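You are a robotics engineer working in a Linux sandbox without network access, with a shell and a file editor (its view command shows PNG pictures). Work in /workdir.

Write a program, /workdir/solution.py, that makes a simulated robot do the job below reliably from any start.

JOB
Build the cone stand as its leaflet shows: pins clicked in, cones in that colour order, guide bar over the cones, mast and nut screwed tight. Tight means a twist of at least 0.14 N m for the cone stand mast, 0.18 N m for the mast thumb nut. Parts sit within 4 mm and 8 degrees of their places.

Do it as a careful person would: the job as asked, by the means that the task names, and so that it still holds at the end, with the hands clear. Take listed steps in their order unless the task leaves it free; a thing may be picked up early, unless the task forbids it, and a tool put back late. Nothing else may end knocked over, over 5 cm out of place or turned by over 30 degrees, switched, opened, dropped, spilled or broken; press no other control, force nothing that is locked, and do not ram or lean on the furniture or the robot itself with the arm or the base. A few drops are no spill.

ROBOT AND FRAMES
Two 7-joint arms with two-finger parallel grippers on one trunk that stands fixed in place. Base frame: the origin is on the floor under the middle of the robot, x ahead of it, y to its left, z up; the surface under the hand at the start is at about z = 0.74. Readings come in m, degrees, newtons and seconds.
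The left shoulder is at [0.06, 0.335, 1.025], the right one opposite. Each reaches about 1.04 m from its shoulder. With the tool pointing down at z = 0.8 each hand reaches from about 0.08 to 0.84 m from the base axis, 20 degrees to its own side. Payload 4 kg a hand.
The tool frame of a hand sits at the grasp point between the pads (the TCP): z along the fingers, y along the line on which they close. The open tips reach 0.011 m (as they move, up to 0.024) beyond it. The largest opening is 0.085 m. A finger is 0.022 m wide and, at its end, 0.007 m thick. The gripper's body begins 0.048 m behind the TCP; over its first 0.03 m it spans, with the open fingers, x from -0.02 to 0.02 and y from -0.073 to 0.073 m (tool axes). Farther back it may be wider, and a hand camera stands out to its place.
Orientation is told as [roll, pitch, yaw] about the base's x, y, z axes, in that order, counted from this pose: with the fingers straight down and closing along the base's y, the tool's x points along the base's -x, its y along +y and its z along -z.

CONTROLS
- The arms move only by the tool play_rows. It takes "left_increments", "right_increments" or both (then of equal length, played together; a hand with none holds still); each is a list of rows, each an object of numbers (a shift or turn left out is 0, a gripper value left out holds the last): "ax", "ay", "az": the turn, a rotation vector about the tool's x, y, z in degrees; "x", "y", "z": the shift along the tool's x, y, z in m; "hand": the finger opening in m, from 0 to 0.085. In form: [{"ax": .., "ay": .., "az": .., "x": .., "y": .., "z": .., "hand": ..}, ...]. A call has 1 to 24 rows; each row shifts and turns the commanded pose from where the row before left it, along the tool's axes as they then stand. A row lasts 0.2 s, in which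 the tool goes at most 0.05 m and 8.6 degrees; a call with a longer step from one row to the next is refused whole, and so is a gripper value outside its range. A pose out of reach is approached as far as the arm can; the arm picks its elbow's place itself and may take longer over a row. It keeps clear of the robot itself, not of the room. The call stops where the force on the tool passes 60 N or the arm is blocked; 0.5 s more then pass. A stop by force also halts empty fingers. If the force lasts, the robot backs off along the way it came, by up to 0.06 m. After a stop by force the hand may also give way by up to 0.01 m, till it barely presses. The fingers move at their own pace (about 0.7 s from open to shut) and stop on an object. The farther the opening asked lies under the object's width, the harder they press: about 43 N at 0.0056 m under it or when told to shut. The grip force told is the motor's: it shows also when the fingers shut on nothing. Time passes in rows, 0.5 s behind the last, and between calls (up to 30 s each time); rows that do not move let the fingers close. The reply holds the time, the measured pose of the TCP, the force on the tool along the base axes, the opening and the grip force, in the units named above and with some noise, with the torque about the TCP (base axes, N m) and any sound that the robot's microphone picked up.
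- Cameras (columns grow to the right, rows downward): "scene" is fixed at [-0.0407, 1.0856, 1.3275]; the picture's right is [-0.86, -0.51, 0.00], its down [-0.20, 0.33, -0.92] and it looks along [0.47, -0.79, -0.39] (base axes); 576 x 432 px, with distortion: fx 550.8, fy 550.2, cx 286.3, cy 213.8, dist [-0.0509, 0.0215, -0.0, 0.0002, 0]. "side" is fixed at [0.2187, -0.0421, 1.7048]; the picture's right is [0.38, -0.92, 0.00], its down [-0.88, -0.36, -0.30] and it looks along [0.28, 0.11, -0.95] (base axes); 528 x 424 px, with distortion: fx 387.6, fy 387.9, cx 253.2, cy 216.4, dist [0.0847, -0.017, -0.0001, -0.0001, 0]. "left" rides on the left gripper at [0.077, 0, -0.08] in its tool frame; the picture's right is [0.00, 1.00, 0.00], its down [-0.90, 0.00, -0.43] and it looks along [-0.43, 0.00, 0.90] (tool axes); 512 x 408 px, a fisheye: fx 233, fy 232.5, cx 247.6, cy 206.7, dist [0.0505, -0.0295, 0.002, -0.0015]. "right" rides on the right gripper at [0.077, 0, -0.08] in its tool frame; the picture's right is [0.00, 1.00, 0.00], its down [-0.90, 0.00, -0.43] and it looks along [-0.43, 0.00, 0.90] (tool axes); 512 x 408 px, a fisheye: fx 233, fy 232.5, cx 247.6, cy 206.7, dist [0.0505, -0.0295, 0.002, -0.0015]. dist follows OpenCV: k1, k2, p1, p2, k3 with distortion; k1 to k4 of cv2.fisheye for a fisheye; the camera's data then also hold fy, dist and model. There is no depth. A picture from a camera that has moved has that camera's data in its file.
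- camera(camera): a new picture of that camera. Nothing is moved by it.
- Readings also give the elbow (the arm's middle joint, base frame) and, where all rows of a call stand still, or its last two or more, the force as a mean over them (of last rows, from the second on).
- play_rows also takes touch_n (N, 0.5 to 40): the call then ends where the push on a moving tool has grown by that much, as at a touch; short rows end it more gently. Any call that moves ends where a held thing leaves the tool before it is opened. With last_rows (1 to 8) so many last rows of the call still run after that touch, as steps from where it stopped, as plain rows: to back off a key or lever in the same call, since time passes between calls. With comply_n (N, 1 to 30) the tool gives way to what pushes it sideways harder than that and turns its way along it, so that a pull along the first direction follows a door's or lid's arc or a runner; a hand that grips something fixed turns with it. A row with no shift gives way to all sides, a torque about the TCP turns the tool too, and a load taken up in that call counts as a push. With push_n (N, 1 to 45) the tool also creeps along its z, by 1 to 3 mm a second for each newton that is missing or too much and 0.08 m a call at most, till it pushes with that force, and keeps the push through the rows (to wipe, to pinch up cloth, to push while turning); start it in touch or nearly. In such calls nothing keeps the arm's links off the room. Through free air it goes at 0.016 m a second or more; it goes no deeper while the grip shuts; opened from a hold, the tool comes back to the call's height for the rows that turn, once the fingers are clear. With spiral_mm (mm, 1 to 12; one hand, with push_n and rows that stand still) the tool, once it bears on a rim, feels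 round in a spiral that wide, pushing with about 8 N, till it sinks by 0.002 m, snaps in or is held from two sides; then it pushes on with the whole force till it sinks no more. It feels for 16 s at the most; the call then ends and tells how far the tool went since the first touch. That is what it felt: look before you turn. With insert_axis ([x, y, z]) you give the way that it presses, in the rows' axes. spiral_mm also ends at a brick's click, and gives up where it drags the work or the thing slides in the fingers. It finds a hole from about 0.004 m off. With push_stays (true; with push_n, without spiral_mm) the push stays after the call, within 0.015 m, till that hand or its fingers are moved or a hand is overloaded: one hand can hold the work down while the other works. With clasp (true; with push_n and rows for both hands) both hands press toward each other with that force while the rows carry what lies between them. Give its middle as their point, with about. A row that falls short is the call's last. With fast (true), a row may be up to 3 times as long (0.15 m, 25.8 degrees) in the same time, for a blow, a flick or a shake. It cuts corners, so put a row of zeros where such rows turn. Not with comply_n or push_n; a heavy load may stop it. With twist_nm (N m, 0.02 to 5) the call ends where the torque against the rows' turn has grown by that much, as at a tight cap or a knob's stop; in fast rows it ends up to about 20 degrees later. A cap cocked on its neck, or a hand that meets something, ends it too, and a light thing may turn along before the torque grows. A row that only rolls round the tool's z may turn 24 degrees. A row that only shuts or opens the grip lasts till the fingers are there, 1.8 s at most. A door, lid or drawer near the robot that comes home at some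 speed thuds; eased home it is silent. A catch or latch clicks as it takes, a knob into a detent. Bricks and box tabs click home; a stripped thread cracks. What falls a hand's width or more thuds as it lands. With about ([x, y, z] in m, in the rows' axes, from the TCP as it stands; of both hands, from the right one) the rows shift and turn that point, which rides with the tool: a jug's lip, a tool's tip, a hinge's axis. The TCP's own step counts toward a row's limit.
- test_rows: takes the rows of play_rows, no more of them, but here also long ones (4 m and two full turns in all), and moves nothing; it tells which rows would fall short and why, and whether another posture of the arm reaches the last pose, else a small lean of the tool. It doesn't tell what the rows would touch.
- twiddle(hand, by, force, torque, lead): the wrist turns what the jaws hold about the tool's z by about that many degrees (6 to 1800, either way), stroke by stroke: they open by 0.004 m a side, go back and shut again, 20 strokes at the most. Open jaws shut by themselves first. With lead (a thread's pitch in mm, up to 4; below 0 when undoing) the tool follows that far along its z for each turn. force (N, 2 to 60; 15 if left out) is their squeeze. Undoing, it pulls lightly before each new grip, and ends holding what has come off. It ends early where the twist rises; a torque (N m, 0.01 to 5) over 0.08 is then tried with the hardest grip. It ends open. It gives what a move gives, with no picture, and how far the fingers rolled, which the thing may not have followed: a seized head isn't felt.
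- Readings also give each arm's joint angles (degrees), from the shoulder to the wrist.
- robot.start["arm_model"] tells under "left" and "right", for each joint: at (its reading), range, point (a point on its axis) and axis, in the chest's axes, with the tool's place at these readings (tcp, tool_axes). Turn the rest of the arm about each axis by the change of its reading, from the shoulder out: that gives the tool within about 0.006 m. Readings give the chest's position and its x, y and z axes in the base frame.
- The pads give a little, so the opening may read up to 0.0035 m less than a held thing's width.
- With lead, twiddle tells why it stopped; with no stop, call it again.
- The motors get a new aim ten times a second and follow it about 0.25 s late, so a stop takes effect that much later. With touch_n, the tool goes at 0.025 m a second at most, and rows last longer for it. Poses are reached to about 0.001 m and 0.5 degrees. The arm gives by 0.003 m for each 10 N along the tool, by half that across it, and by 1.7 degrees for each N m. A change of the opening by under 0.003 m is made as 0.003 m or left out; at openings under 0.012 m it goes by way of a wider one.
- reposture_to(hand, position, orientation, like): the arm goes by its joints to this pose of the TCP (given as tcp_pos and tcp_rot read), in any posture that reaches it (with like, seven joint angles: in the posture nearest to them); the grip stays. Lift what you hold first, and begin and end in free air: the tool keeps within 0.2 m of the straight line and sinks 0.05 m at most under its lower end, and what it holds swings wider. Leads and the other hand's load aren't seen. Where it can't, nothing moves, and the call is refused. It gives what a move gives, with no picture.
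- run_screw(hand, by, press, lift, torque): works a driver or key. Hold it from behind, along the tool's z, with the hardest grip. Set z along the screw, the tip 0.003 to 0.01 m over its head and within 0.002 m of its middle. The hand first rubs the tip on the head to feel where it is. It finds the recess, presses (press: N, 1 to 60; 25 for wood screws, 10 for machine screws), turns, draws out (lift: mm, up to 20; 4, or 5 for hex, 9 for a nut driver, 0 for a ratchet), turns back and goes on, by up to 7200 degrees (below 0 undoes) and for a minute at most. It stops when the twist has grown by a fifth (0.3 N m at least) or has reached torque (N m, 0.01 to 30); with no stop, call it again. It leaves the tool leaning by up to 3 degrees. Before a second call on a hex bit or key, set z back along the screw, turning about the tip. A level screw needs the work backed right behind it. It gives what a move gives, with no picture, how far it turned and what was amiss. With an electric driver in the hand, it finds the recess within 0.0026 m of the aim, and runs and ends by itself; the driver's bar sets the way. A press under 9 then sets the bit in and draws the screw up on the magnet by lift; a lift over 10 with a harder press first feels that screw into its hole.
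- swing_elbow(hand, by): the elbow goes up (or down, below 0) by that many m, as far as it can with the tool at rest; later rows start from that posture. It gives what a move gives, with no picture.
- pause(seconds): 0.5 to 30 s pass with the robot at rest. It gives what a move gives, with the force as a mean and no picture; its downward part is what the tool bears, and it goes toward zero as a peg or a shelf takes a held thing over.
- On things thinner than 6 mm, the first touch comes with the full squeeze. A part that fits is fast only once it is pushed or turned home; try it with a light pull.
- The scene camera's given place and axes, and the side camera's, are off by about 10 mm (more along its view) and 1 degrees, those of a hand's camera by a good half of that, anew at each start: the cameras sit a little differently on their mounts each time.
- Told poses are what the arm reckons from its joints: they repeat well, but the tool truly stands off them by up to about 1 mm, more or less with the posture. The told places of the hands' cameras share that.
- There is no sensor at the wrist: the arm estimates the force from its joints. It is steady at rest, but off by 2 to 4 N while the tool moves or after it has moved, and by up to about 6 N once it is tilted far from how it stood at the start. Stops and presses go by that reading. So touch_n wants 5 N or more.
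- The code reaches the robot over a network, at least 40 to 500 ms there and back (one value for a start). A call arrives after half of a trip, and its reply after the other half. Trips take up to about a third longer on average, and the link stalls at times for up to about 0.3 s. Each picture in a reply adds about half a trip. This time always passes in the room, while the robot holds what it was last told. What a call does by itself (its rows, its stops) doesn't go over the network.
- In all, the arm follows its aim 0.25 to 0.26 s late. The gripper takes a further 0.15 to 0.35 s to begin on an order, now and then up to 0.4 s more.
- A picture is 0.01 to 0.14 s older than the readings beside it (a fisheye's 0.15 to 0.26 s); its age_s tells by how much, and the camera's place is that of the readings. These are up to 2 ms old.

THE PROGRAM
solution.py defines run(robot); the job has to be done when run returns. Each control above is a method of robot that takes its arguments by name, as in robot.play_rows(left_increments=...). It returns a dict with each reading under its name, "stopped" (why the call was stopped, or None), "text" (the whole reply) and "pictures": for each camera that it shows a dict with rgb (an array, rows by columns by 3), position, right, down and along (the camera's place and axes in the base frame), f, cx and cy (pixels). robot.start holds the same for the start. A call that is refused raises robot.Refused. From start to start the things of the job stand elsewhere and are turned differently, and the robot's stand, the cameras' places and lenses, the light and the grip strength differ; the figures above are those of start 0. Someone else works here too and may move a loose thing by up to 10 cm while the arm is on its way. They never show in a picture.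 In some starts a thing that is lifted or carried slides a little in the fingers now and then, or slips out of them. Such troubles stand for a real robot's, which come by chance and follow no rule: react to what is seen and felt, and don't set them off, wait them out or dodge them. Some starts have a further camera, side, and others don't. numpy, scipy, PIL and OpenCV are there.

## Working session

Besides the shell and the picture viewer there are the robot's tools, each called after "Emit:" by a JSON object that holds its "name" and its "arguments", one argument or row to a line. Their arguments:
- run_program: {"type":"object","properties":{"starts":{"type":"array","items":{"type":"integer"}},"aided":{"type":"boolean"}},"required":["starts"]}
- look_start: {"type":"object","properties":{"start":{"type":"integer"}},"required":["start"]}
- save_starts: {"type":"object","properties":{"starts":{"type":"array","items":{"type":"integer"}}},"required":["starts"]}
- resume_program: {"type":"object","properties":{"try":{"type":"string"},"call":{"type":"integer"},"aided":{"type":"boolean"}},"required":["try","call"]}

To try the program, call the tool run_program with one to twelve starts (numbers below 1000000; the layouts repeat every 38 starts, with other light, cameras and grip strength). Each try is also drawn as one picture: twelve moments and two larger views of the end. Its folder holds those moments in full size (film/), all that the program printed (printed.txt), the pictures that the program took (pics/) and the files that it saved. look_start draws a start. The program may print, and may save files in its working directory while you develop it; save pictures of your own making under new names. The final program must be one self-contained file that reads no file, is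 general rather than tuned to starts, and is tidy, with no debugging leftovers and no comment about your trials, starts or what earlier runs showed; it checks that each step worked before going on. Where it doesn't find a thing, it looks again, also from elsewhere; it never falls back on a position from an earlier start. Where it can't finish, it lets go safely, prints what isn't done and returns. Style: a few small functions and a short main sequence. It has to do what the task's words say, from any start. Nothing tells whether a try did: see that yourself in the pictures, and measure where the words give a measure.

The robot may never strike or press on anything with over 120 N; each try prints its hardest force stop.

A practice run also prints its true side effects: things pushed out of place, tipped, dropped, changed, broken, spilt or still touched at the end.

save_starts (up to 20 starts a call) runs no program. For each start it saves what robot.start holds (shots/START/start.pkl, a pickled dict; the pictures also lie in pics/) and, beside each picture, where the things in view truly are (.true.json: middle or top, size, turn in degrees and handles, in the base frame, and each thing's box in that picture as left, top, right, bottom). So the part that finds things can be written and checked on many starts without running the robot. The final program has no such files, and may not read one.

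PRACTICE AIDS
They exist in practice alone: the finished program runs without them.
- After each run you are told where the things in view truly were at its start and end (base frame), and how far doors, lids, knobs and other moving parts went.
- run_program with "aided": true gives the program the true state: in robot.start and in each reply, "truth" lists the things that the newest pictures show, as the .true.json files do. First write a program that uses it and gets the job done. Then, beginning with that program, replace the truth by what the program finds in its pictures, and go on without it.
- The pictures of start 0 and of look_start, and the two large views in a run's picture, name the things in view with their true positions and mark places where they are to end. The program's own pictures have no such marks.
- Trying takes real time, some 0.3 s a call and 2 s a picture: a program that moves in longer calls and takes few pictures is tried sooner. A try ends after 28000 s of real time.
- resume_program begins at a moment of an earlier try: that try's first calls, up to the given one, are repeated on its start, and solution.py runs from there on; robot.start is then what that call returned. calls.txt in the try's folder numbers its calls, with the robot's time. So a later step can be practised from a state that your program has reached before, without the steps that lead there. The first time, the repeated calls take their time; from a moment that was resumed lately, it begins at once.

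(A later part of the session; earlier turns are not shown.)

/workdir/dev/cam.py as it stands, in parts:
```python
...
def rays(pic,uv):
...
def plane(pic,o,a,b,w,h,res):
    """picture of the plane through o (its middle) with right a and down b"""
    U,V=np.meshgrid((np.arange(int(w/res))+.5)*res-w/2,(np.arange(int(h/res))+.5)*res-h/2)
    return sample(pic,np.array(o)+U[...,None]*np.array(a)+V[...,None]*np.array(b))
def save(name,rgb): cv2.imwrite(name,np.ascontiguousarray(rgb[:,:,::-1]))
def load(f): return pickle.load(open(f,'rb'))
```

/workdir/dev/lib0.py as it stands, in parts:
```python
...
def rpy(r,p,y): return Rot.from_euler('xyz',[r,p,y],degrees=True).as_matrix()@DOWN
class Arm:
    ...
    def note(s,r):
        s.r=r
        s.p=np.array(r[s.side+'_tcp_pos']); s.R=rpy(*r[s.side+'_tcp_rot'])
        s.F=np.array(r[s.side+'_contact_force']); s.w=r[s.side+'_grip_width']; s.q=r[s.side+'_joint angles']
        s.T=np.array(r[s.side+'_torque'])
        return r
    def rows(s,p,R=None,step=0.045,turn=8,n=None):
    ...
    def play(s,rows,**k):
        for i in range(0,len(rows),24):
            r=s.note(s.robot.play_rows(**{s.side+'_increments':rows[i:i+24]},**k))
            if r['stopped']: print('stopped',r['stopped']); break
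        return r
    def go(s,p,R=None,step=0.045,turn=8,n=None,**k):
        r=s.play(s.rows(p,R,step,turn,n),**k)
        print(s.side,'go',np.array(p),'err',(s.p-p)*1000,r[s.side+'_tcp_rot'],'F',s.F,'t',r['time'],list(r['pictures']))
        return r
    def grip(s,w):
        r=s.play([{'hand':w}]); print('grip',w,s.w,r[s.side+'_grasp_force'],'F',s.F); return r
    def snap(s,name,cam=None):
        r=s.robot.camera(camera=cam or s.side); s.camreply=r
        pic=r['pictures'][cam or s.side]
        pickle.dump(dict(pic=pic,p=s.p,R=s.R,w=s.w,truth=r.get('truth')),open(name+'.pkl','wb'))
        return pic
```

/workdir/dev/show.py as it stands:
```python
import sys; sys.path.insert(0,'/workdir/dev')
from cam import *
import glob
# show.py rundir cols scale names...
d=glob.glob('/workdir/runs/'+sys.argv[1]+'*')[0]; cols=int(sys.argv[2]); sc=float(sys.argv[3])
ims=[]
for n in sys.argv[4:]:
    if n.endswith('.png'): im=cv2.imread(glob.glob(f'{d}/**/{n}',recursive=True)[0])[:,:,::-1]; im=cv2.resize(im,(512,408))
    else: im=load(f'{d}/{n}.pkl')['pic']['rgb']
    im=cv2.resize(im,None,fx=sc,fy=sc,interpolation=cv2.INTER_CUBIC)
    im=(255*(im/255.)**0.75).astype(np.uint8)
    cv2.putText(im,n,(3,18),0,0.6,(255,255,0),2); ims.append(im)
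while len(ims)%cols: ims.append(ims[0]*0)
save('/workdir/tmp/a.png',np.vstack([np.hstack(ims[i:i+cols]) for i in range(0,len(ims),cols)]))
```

View /workdir/tmp/b.png

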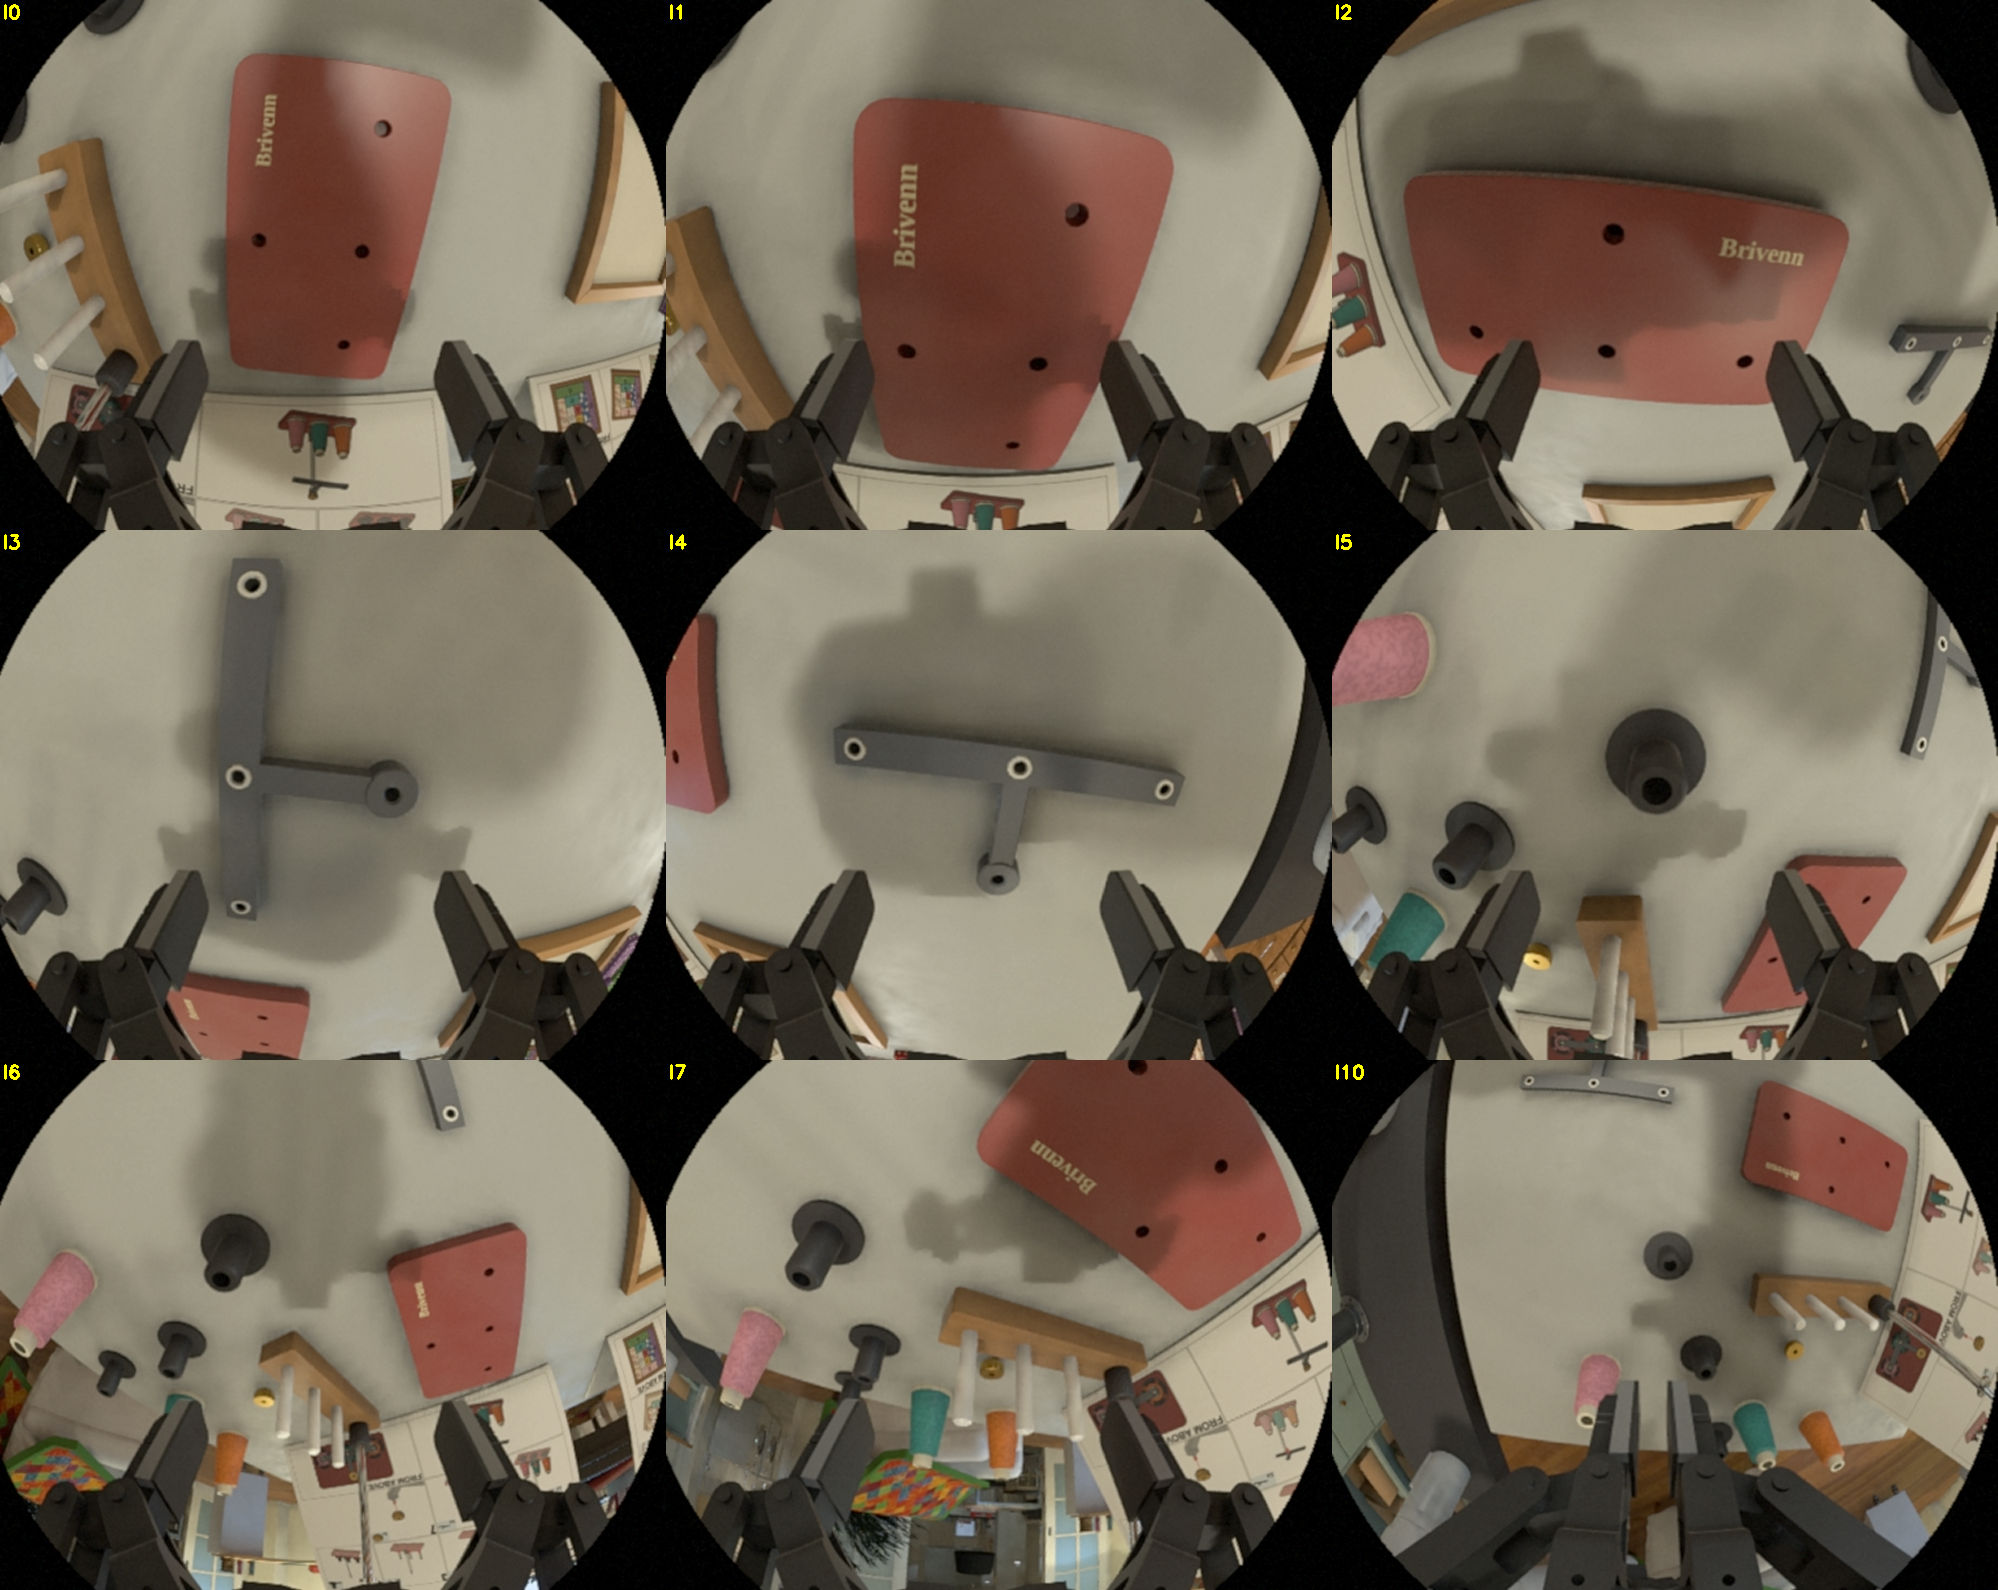

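View /workdir/tmp/a.png

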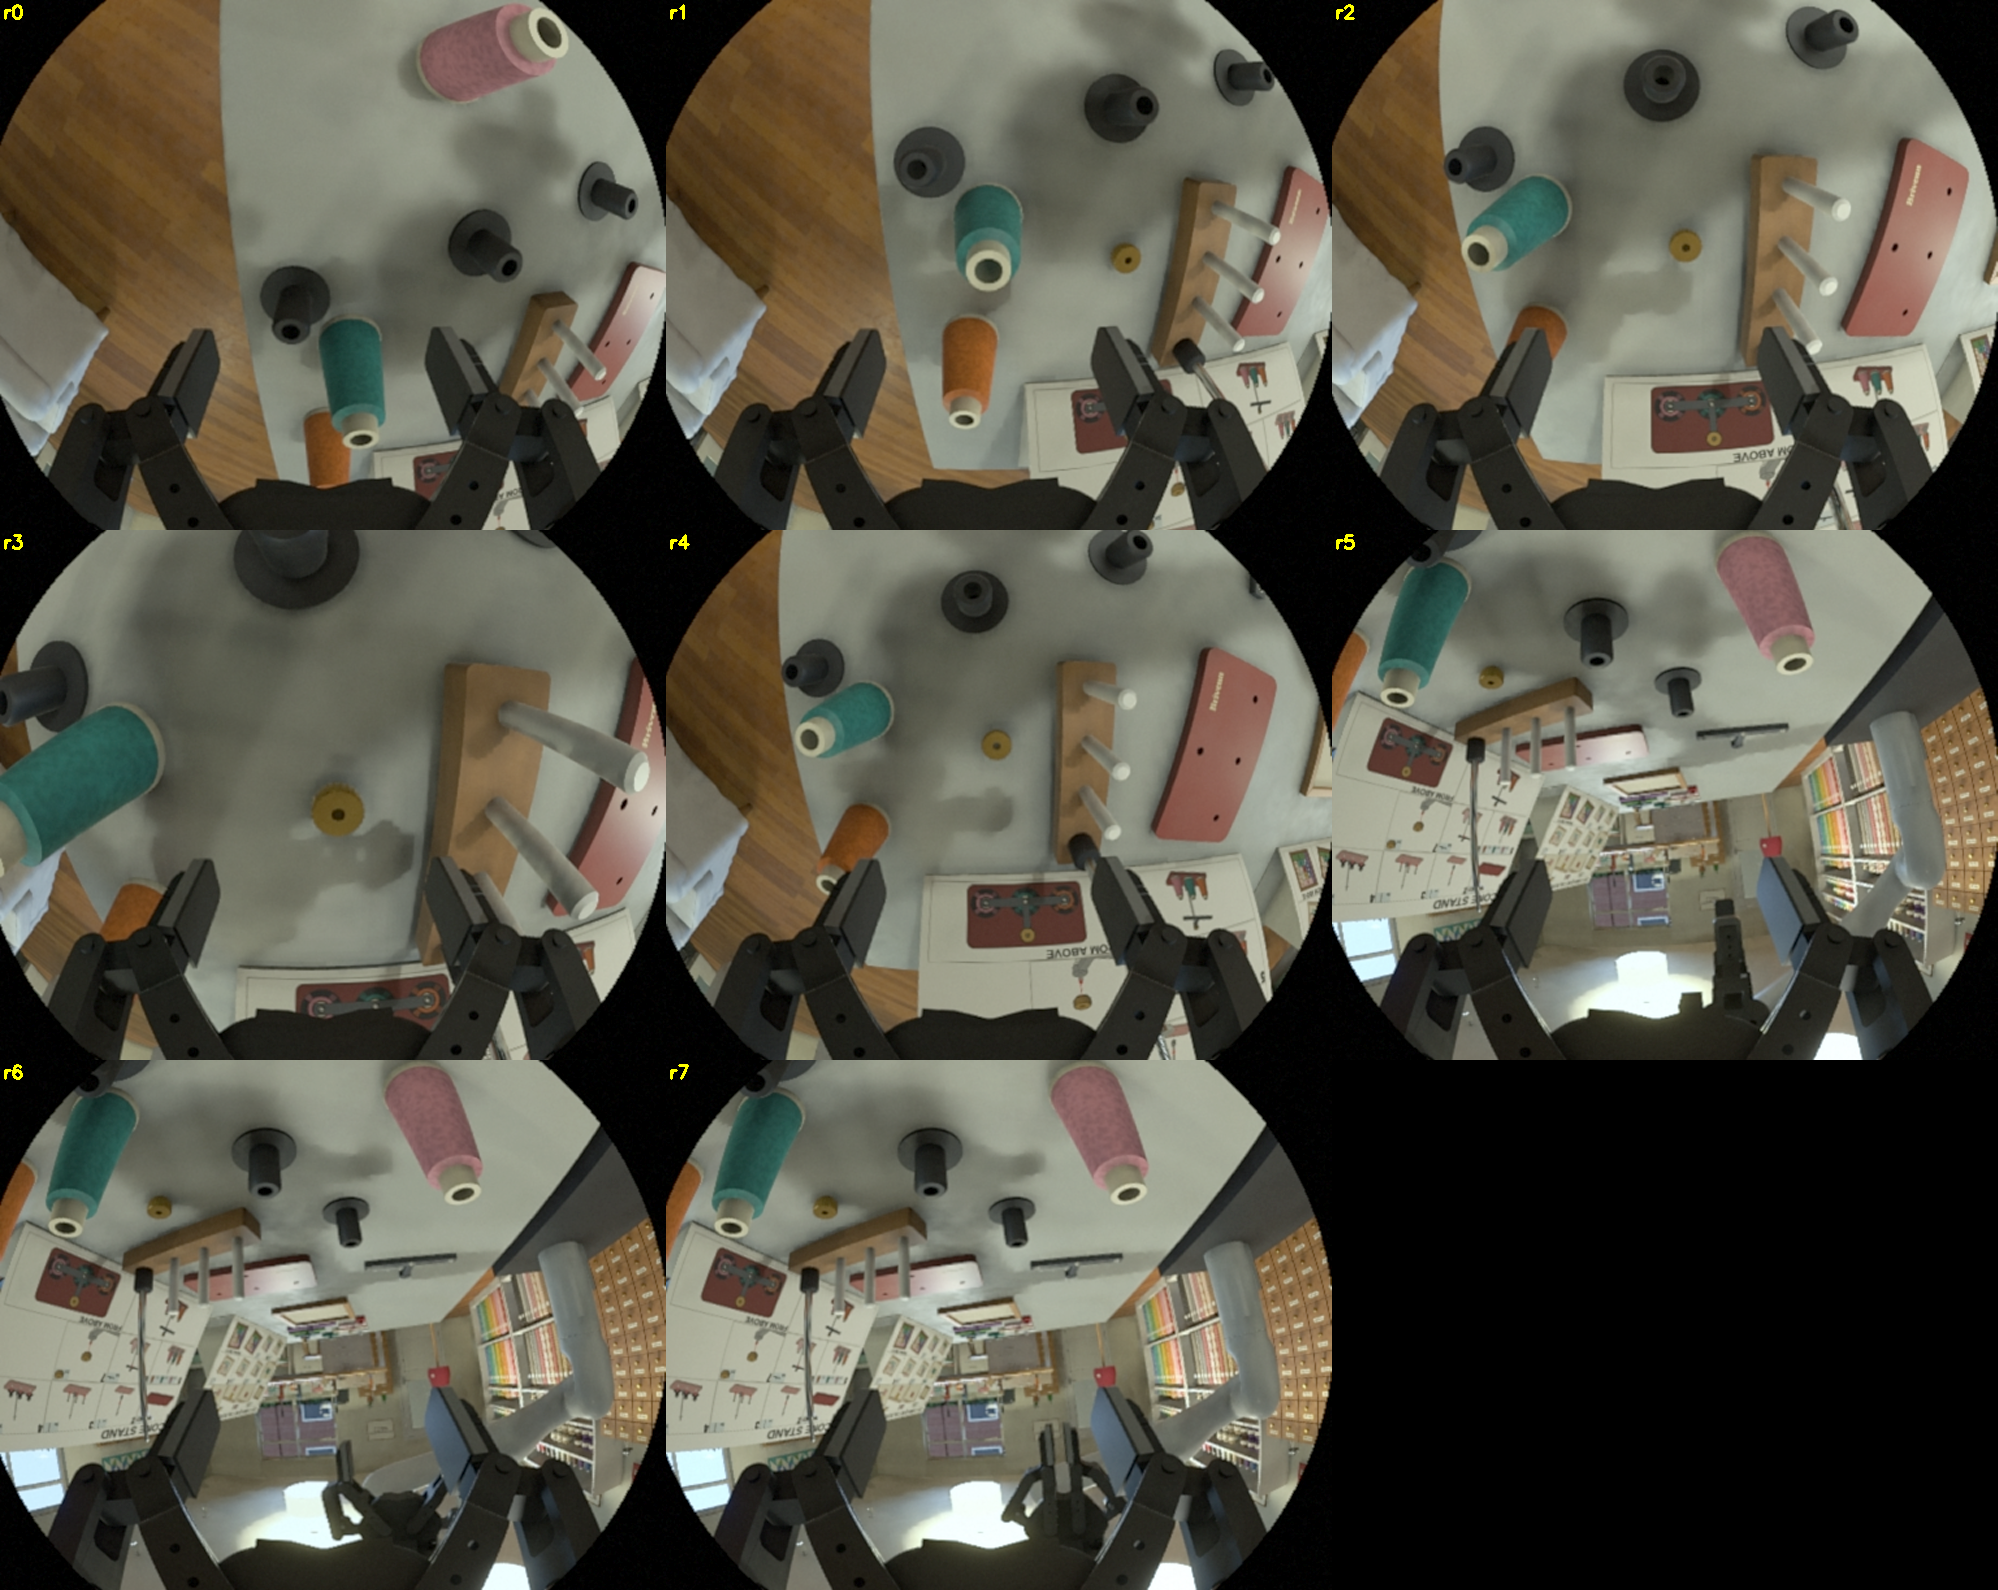

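```bash
cd /workdir; cat > dev/ba.py <<'E'
import sys; sys.path.insert(0,'/workdir/dev')
from cam import *
from scipy.spatial.transform import Rotation as Rot
from scipy.optimize import least_squares
np.set_printoptions(suppress=True,precision=4,linewidth=200)
def corrected(pic,m):
    """m: shift (camera axes, m) and rotation vector (camera axes)"""
    C=np.array([pic['right'],pic['down'],pic['along']]).T
    u,_,v=np.linalg.svd(C); C=u@v
    q=dict(pic); q['position']=pic['position']+C@m[:3]; C=C@Rot.from_rotvec(m[3:6]).as_matrix()
    q['right'],q['down'],q['along']=C.T; return q
def ba(pics,verbose=True):
    sift=cv2.SIFT_create(contrastThreshold=0.015); F=[]
    for p in pics:
        g=cv2.cvtColor(p['rgb'],cv2.COLOR_RGB2GRAY)
        mask=np.full(g.shape,255,np.uint8); mask[250:,:175]=0; mask[250:,320:]=0; mask[355:]=0
        yy,xx=np.mgrid[:g.shape[0],:g.shape[1]]; mask[np.hypot(xx-p['cx'],yy-p['cy'])>240]=0
        k,d=sift.detectAndCompute(g,mask); F.append((np.array([x.pt for x in k])-0.25,d))
    M=[]
    for i in range(len(pics)):
        for j in range(i):
            if np.linalg.norm(pics[i]['position']-pics[j]['position'])<0.03: continue
            ms=[(a.queryIdx,a.trainIdx) for a,b in cv2.BFMatcher().knnMatch(F[i][1],F[j][1],k=2) if a.distance<0.75*b.distance]
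            if len(ms)>3: ms=np.array(ms); M.append((i,j,F[i][0][ms[:,0]],F[j][0][ms[:,1]]))
    def res(m):
        Q=[corrected(p,m) for p in pics]; out=[]
        for i,j,a,b in M:
            ra,rb=rays(Q[i],a),rays(Q[j],b); t=Q[i]['position']-Q[j]['position']
            na,nb=np.cross(t,ra),np.cross(t,rb)
            out.append(233*(na*rb).sum(1)/np.sqrt((na**2).sum(1)+(nb**2).sum(1)))
        return np.concatenate(out+[m[:3]/0.005*0.3,m[3:]/0.01*0.3])
    m=np.zeros(6)
    for sc in (3,1,0.4):
        r=least_squares(res,m,loss='cauchy',f_scale=sc,x_scale=0.005); m=r.x
    cov=np.linalg.inv(r.jac.T@r.jac)*0.3**2
    if verbose: print('n',len(r.fun),'inl',(abs(r.fun)<0.7).sum(),'med',np.median(abs(r.fun)),'mm',m[:3]*1000,'deg',np.degrees(m[3:]),'sd',np.sqrt(np.diag(cov))*[1000,1000,1000,57,57,57])
    return m
if __name__=='__main__':
    L=[load(f'runs/005_start0/l{i}.pkl')['pic'] for i in (0,1,2,3,4,5,6,7,10)]
    R=[load(f'runs/005_start0/r{i}.pkl')['pic'] for i in range(6)]
    mL=ba(L); mR=ba(R); pickle.dump((mL,mR),open('tmp/m0.pkl','wb'))
    ims=[]
    for i in (0,1,2):
        ims.append(plane(corrected(L[i],mL),[0.64,0.242,0.756],[np.cos(np.radians(173)),np.sin(np.radians(173)),0],[np.sin(np.radians(173)),-np.cos(np.radians(173)),0],0.24,0.14,0.0004))
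    for i in (3,4):
        ims.append(plane(corrected(L[i],mL),[0.381,0.317,0.752],[np.cos(np.radians(-7)),np.sin(np.radians(-7)),0],[np.sin(np.radians(-7)),-np.cos(np.radians(-7)),0],0.24,0.14,0.0004))
    ims.append(plane(corrected(R[4],mR),[0.66,0.08,0.766],[np.cos(np.radians(4)),np.sin(np.radians(4)),0],[np.sin(np.radians(4)),-np.cos(np.radians(4)),0],0.24,0.14,0.0004))
    for im in ims:
        im[::25,::5]=255; im[::5,::25]=255; im[175,:]=255; im[:,300]=255
    save('tmp/a.png',np.vstack([np.hstack(ims[:3]),np.hstack(ims[3:])]))
E
python3 dev/ba.py
```

```text
n 860 inl 211 med 18.23046412707922 mm [-2.671  -4.0325 12.9536] deg [-0.5155  1.149   0.4407] sd [0.1421 0.2362 0.2346 0.0345 0.0597 0.0482]
n 506 inl 154 med 3.1006102826818918 mm [-0.2062  0.5892  0.3729] deg [ 0.1505 -0.1763  0.5673] sd [2.2692 3.7164 2.5791 0.0895 0.0681 0.0534]
```

View /workdir/tmp/a.png

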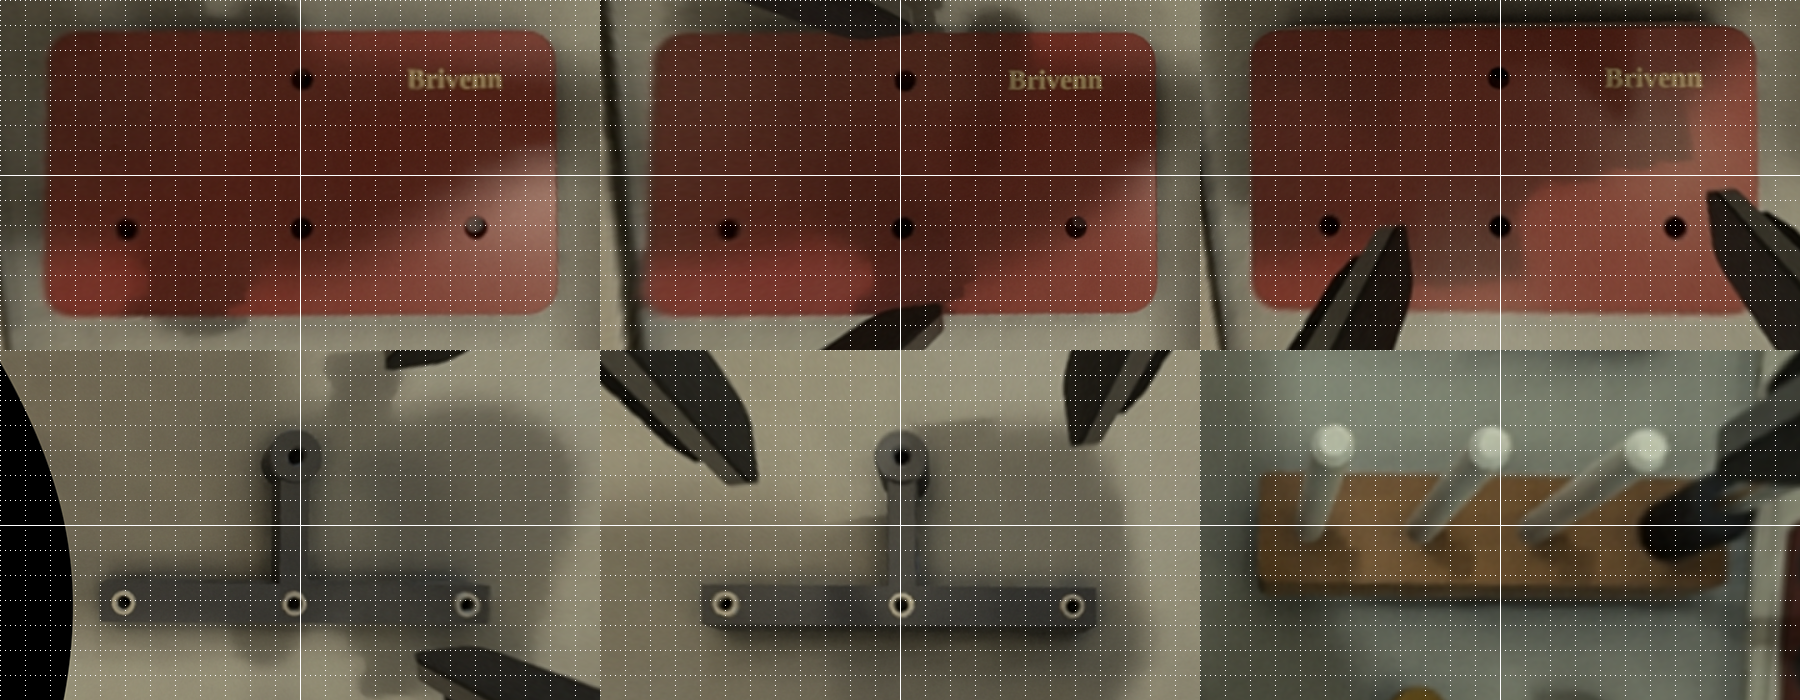

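```bash
cd /workdir; cat > dev/meas.py <<'E'
import sys; sys.path.insert(0,'/workdir/dev')
from ba import *
mL,mR=load('tmp/m0.pkl')
def side(pic,xy,z0,z1,w,res=0.00025):
    d=np.array(xy)-pic['position'][:2]; d/=np.linalg.norm(d)
    im=plane(pic,[*xy,(z0+z1)/2],[d[1],-d[0],0],[0,0,-1],w,z1-z0,res)
    im=(255*(im/255.)**0.7).astype(np.uint8)
    H,W=im.shape[:2]
    for z in np.arange(np.ceil(z0*100)/100,z1,0.01):
        v=min(H-1,int((z1-z)/res)); im[v,::6]=(255,255,0); cv2.putText(im,f'{z:.2f}'[1:],(0,v),0,0.35,(0,0,255))
    for u in np.arange(-0.03,0.031,0.01):
        c=int(W/2+u/res)
        if 0<=c<W: im[::6,c]=(255,255,0)
    print('elev',np.degrees(np.arctan2(pic['position'][2]-(z0+z1)/2,np.linalg.norm(np.array(xy)-pic['position'][:2]))))
    return im
S=[corrected(load(f'runs/004_start0/s{i}.pkl')['pic'],mL) for i in range(7)]
L=[corrected(load(f'runs/005_start0/l{i}.pkl')['pic'],mL) for i in range(8)]
R=[corrected(load(f'runs/005_start0/r{i}.pkl')['pic'],mR) for i in range(7)]
a=[side(S[i],(0.729,0.084),0.88,1.0,0.06) for i in (0,1,2,6)]+[side(S[6],(0.729,0.084),0.73,0.85,0.06),side(L[7],(0.729,0.084),0.73,0.85,0.06),side(R[6],(0.729,0.084),0.73,0.85,0.06)]
b=[side(L[7],(0.585,0.075),0.73,0.85,0.06),side(L[7],(0.465,0.105),0.73,0.85,0.06),side(R[6],(0.518,-0.015),0.73,0.85,0.06),side(R[6],(0.606,-0.113),0.73,0.85,0.06),side(R[6],(0.392,-0.048),0.73,0.85,0.06),side(R[6],(0.638,0.003),0.73,0.85,0.06),side(R[3],(0.606,-0.113),0.73,0.85,0.06)]
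h=min(x.shape[0] for x in a+b)
save('tmp/a.png',np.vstack([np.hstack([x[:h] for x in a]),np.hstack([x[:h] for x in b])]))
E
python3 dev/meas.py
```

```text
elev 25.19018093115409
elev 28.255799182947626
elev 50.34476520567765
elev 0.4006383046749687
elev 43.17409046447426
elev 20.624046641389437
elev 20.031484493185303
elev 28.19493566925838
elev 33.05305839069545
elev 36.92298600134164
elev 39.49620455583358
elev 42.19713538664781
elev 27.86141185652833
elev 38.20259783232577
```

View /workdir/tmp/a.png

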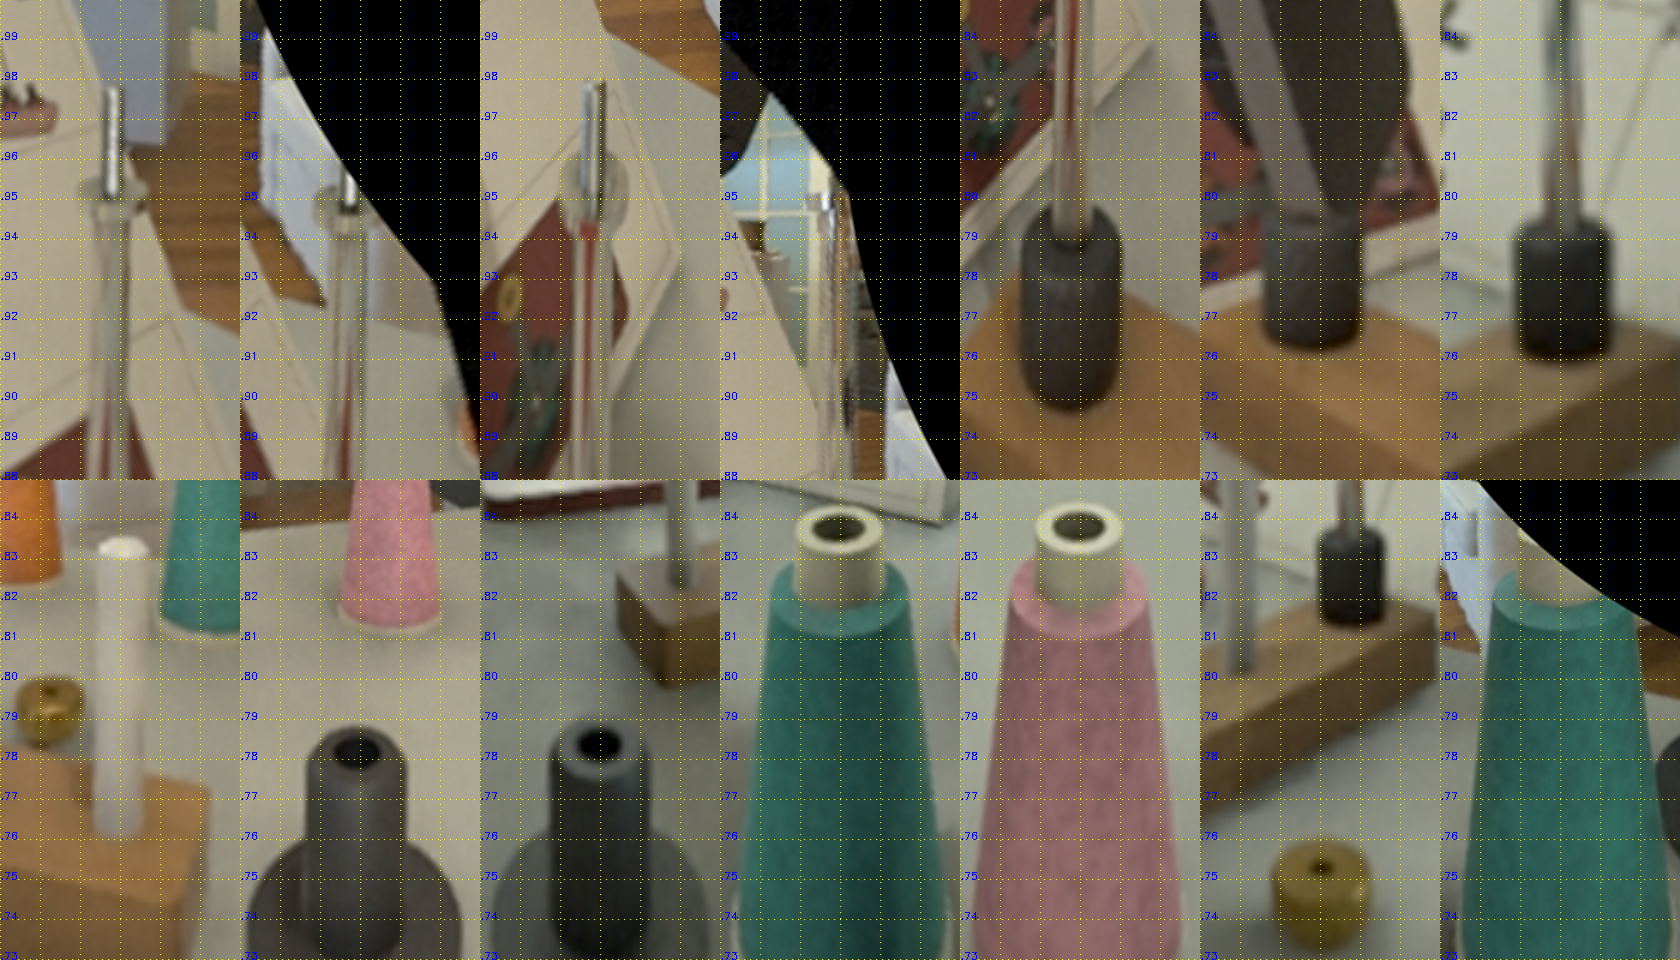

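```bash
cd /workdir; cat >> dev/lib0.py <<'E'
def thing(r,name,near=None):
    T=[t for t in r['truth'] if t['name']==name]
    if near is not None: T.sort(key=lambda t:np.hypot(t['centre'][0]-near[0],t['centre'][1]-near[1]))
    return T[0] if T else None
def brief(r,side):
    keep=[l for l in r['text'].split('\n') if not l.startswith(('right' if side=='left' else 'left','chest',side+'_elbow'))]
    print(' | '.join(keep))
def tell(A,*names):
    r=A.robot.camera(camera='side'); r2=A.robot.camera(camera='scene')
    for n in names:
        T=[t for t in r['truth'] if n in t['name']] or [t for t in r2['truth'] if n in t['name']]
        for t in T: print('   T',t['name'],t['centre'],t['yaw'],'tilt',t['tilt'],t['foot_top_z'],{k:v for k,v in t.items() if k not in('name','centre','yaw','tilt','foot_top_z','size')})
def basepts(t):
    a=np.radians(t['yaw']); X=np.array([np.cos(a),np.sin(a),0]); Y=np.array([-np.sin(a),np.cos(a),0]); c=np.array(t['centre'][:2]+[0.756])
    return c+0.0385*Y,[c-0.0215*Y+k*0.07*X for k in(-1,0,1)]
E
cat > dev/e3.py <<'E'
def run(robot):
    L=Arm(robot,'left');R=Arm(robot,'right')
    m=np.array(thing(robot.start,'cone stand mast')['centre']); hole,pins=basepts(thing(robot.start,'cone stand base'))
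    R.go([0.4,-0.4,1.08])
    print(robot.test_rows(left_increments=L.rows([0.8,0,1.0],rpy(0,0,-90),n=4))['text'])
    L.go([m[0],m[1],1.03],rpy(0,0,0)); L.snap('a0'); L.grip(0.04)
    L.go([m[0],m[1],0.962]); L.snap('a1'); L.grip(0.0); L.snap('a2')
    brief(robot.pause(seconds=1),'left')
    L.go([m[0],m[1],0.99],step=0.005); brief(robot.pause(seconds=1),'left'); L.snap('a3')
    L.go([hole[0],hole[1],0.97]); L.snap('a4'); tell(L,'mast')
    r=L.play([{}]*3,push_n=10,spiral_mm=5); brief(r,'left'); tell(L,'mast'); L.snap('a5')
    r=L.grip(0.04); tell(L,'mast'); L.snap('a6')
    for i in range(3):
        r=L.note(robot.twiddle(hand='left',by=1800,force=30,torque=0.25,lead=1.25)); brief(r,'left'); tell(L,'mast','base')
E
cat dev/lib0.py dev/e3.py > solution.py
```

```text
(no output)
```

Emit:
{"name": "run_program", "arguments": {
  "starts": [10],
  "aided": true
}}

```text
start 10: the program ran to its end; ended at 186 s after 34 calls; force stops 0; side effects: none; picture: runs/006_start10/film.png
truly, at the start (base frame, m): cone stand base middle [0.645, 0.186, 0.748], turned -83.0 degrees; cone holder middle [0.419, -0.075, 0.762], turned 98.0 degrees; hemming thread cone middle [0.713, -0.229, 0.789], turned -49.0 degrees; cone holder middle [0.605, -0.2, 0.762], turned -57.0 degrees; hemming thread cone middle [0.538, -0.106, 0.789], turned -160.0 degrees; cone holder middle [0.692, -0.073, 0.762], turned -161.0 degrees; hemming thread cone middle [0.42, -0.251, 0.789], turned -8.0 degrees; thread guide bar middle [0.388, 0.248, 0.746], turned -25.0 degrees; cone stand mast middle [0.625, 0.008, 0.869], turned -90.0 degrees; spool pin middle [0.48, 0.009, 0.796], turned -90.0 degrees; spool pin middle [0.525, 0.009, 0.796], turned -90.0 degrees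; spool pin middle [0.57, 0.009, 0.796], turned -90.0 degrees; mast thumb nut middle [0.536, 0.268, 0.747], turned 111.0 degrees; pin block middle [0.555, 0.009, 0.753], turned -90.0 degrees
truly, at the end (base frame, m): cone stand base middle [0.651, 0.189, 0.748], turned -86.0 degrees; cone holder middle [0.419, -0.075, 0.762], turned 98.0 degrees; hemming thread cone middle [0.713, -0.229, 0.789], turned -49.0 degrees; cone holder middle [0.605, -0.2, 0.762], turned -57.0 degrees; hemming thread cone middle [0.538, -0.106, 0.789], turned -160.0 degrees; cone holder middle [0.692, -0.073, 0.762], turned -161.0 degrees; hemming thread cone middle [0.42, -0.251, 0.789], turned -8.0 degrees; thread guide bar middle [0.388, 0.248, 0.746], turned -25.0 degrees; cone stand mast middle [0.688, 0.192, 0.859], turned -94.0 degrees; spool pin middle [0.48, 0.009, 0.796], turned -90.0 degrees; spool pin middle [0.525, 0.009, 0.796], turned -90.0 degrees; spool pin middle [0.57, 0.009, 0.796], turned -90.0 degrees; mast thumb nut middle [0.536, 0.268, 0.747], turned 111.0 degrees; cone stand leaflet middle [0.873, 0.063, 0.873], turned -91.0 degrees; pin block middle [0.555, 0.009, 0.753], turned -90.0 degrees; quilt block frame middle [0.595, 0.435, 0.749], turned -90.0 degrees
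5, 5.0] | left_mean force: [0.37, 0.78, 5.19] | left_torque: [-0.17, -0.13, 0.0] | left_grip_width: 0.0175 | left_grasp_force: 31.0 | left_joint angles: [3.1, 52.7, -27.9, 44.3, 22.0, 85.6, 157.8] | left joints allow a turn about the tool's z of: [20.0, -360.0] | the left tool went since the first touch: [0.0046, 0.0009, -0.0005]
   T cone stand mast [0.687, 0.192, 0.864] -92.0 tilt 0 [0.751, 0.978] {}
   T mast thumb nut [0.536, 0.268, 0.747] 111.0 tilt 0 [0.74, 0.755] {}
grip 0.04 0.0404 0.1 F [-0.4  0.  -0.9]
   T cone stand mast [0.688, 0.192, 0.864] -92.0 tilt 0 [0.751, 0.977] {}
   T mast thumb nut [0.536, 0.268, 0.747] 111.0 tilt 0 [0.74, 0.755] {}
time: 97.1 | left_tcp_pos: [0.6884, 0.1916, 0.9542] | left_tcp_rot: [-0.3, -0.4, -0.1] | left_contact_force: [-0.2, -0.1, 0.0] | left_mean force: [-0.17, -0.16, -0.03] | left_torque: [-0.14, 0.06, -0.08] | left_grip_width: 0.0264 | left_grasp_force: 0.1 | left_joint angles: [2.9, 53.9, -29.5, 42.7, 23.3, 87.0, 157.6] | fingers rolled: 720.0 | strokes: 5
   T cone stand mast [0.688, 0.192, 0.862] -92.0 tilt 0 [0.749, 0.975] {}
   T mast thumb nut [0.536, 0.268, 0.747] 111.0 tilt 0 [0.74, 0.755] {}
   T cone stand base [0.651, 0.189, 0.748] -86.0 tilt 0 [0.74, 0.756] {}
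time: 173.0 | left_tcp_pos: [0.688, 0.1913, 0.9519] | left_tcp_rot: [-0.4, 0.6, 162.7] | left_contact_force: [0.3, 1.4, -0.9] | left_mean force: [0.25, 1.34, -0.93] | left_torque: [-0.47, 0.17, -0.12] | left_grip_width: 0.0276 | left_grasp_force: 0.0 | left_joint angles: [12.6, 50.9, 0.4, 44.3, 0.0, 84.1, 5.0] | fingers rolled: 733.0 | strokes: 7 | stopped: the twist at the wrist rose to the torque asked for
   T cone stand mast [0.688, 0.192, 0.859] -94.0 tilt 0 [0.746, 0.972] {}
   T mast thumb nut [0.536, 0.268, 0.747] 111.0 tilt 0 [0.74, 0.755] {}
   T cone stand base [0.651, 0.189, 0.748] -86.0 tilt 0 [0.74, 0.756] {}
time: 185.2 | left_tcp_pos: [0.6878, 0.1914, 0.9519] | left_tcp_rot: [-0.3, 0.6, 159.9] | left_contact_force: [0.3, 0.1, -1.7] | left_mean force: [0.33, 0.05, -1.75] | left_torque: [-0.1, 0.05, -0.11] | left_grip_width: 0.0264 | left_grasp_force: 0.0 | left_joint angles: [12.4, 50.9, -0.2, 44.3, 0.4, 84.1, 7.6] | fingers rolled: 2.0 | strokes: 2 | stopped: the twist at the wrist rose to the torque asked for
   T cone stand mast [0.688, 0.192, 0.859] -94.0 tilt 0 [0.746, 0.972] {}
   T mast thumb nut [0.536, 0.268, 0.747] 111.0 tilt 0 [0.74, 0.755] {}
   T cone stand base [0.651, 0.189, 0.748] -86.0 tilt 0 [0.74, 0.756] {}
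```

```bash
cd /workdir; head -18 runs/006_start10/printed.txt | cut -c1-700; python3 dev/show.py 006 4 0.95 a0 a1 a2 a3 a4 a5 a6
```

```text
right go [ 0.4  -0.4   1.08] err [-0.4  0.3  0.7] [0.0, -0.3, 0.0] F [-0.4 -0.2 -0.7] t 1.9 []
left hand would fall short: row 3, 4 (row 3: joint 6, 7 at its end (1 is at the shoulder); short by 0.099 m and 22.0 degrees; no clear posture reaches the last pose from here)
left go [0.625 0.008 1.03 ] err [0.9 0.3 0.6] [0.0, 0.0, 0.0] F [ 0.3  1.5 -0.1] t 4.2 []
grip 0.04 0.0404 0.1 F [-0.3  0.8 -0.2]
left go [0.625 0.008 0.962] err [-0.7  0.3  0.5] [0.0, -0.1, 0.0] F [ 0.  -0.5 -1.3] t 6.9 []
grip 0.0 0.0175 30.6 F [-1.  -0.9 -1.9]
time: 10.3 | left_tcp_pos: [0.624, 0.0085, 0.9621] | left_tcp_rot: [0.0, 0.0, 0.0] | left_contact_force: [-1.0, -1.0, -1.8] | left_mean force: [-1.08, -0.93, -1.88] | left_torque: [-0.07, -0.12, -0.18] | left_grip_width: 0.0175 | left_grasp_force: 30.3 | left_joint angles: [21.9, 55.1, -27.2, 37.9, 22.0, 90.2, 141.9]
left go [0.625 0.008 0.99 ] err [ 0.5 -0.4  0.5] [0.0, 0.0, -0.1] F [ 0.   0.3 -1.9] t 12.1 []
time: 13.7 | left_tcp_pos: [0.6255, 0.0077, 0.9903] | left_tcp_rot: [0.0, 0.0, 0.0] | left_contact_force: [-0.1, 0.1, -1.5] | left_mean force: [-0.1, 0.15, -1.55] | left_torque: [-0.17, -0.05, -0.28] | left_grip_width: 0.0175 | left_grasp_force: 31.2 | left_joint angles: [23.1, 55.3, -27.0, 31.7, 22.0, 95.6, 143.1]
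left go [0.6832 0.1907 0.97  ] err [-0.513 -0.992 -0.9  ] [-0.2, 0.0, -0.1] F [ 0.2 -0.5 -1.8] t 15.5 []
   T cone stand mast [0.683, 0.19, 0.876] -90.0 tilt 0 [0.763, 0.989] {}
   T mast thumb nut [0.536, 0.268, 0.747] 111.0 tilt 0 [0.74, 0.755] {}
time: 34.1 | left_tcp_pos: [0.687, 0.1916, 0.9565] | left_tcp_rot: [-0.3, -1.1, 0.0] | left_contact_force: [7.9, -3.5, 5.0] | left_mean force: [0.37, 0.78, 5.19] | left_torque: [-0.17, -0.13, 0.0] | left_grip_width: 0.0175 | left_grasp_force: 31.0 | left_joint angles: [3.1, 52.7, -27.9, 44.3, 22.0, 85.6, 157.8] | left joints allow a turn about the tool's z of: [20.0, -360.0] | the left tool went since the first touch: [0.0046, 0.0009, -0.0005]
   T cone stand mast [0.687, 0.192, 0.864] -92.0 tilt 0 [0.751, 0.978] {}
   T mast thumb nut [0.536, 0.268, 0.747] 111.0 tilt 0 [0.74, 0.755] {}
grip 0.04 0.0404 0.1 F [-0.4  0.  -0.9]
   T cone stand mast [0.688, 0.192, 0.864] -92.0 tilt 0 [0.751, 0.977] {}
   T mast thumb nut [0.536, 0.268, 0.747] 111.0 tilt 0 [0.74, 0.755] {}
```

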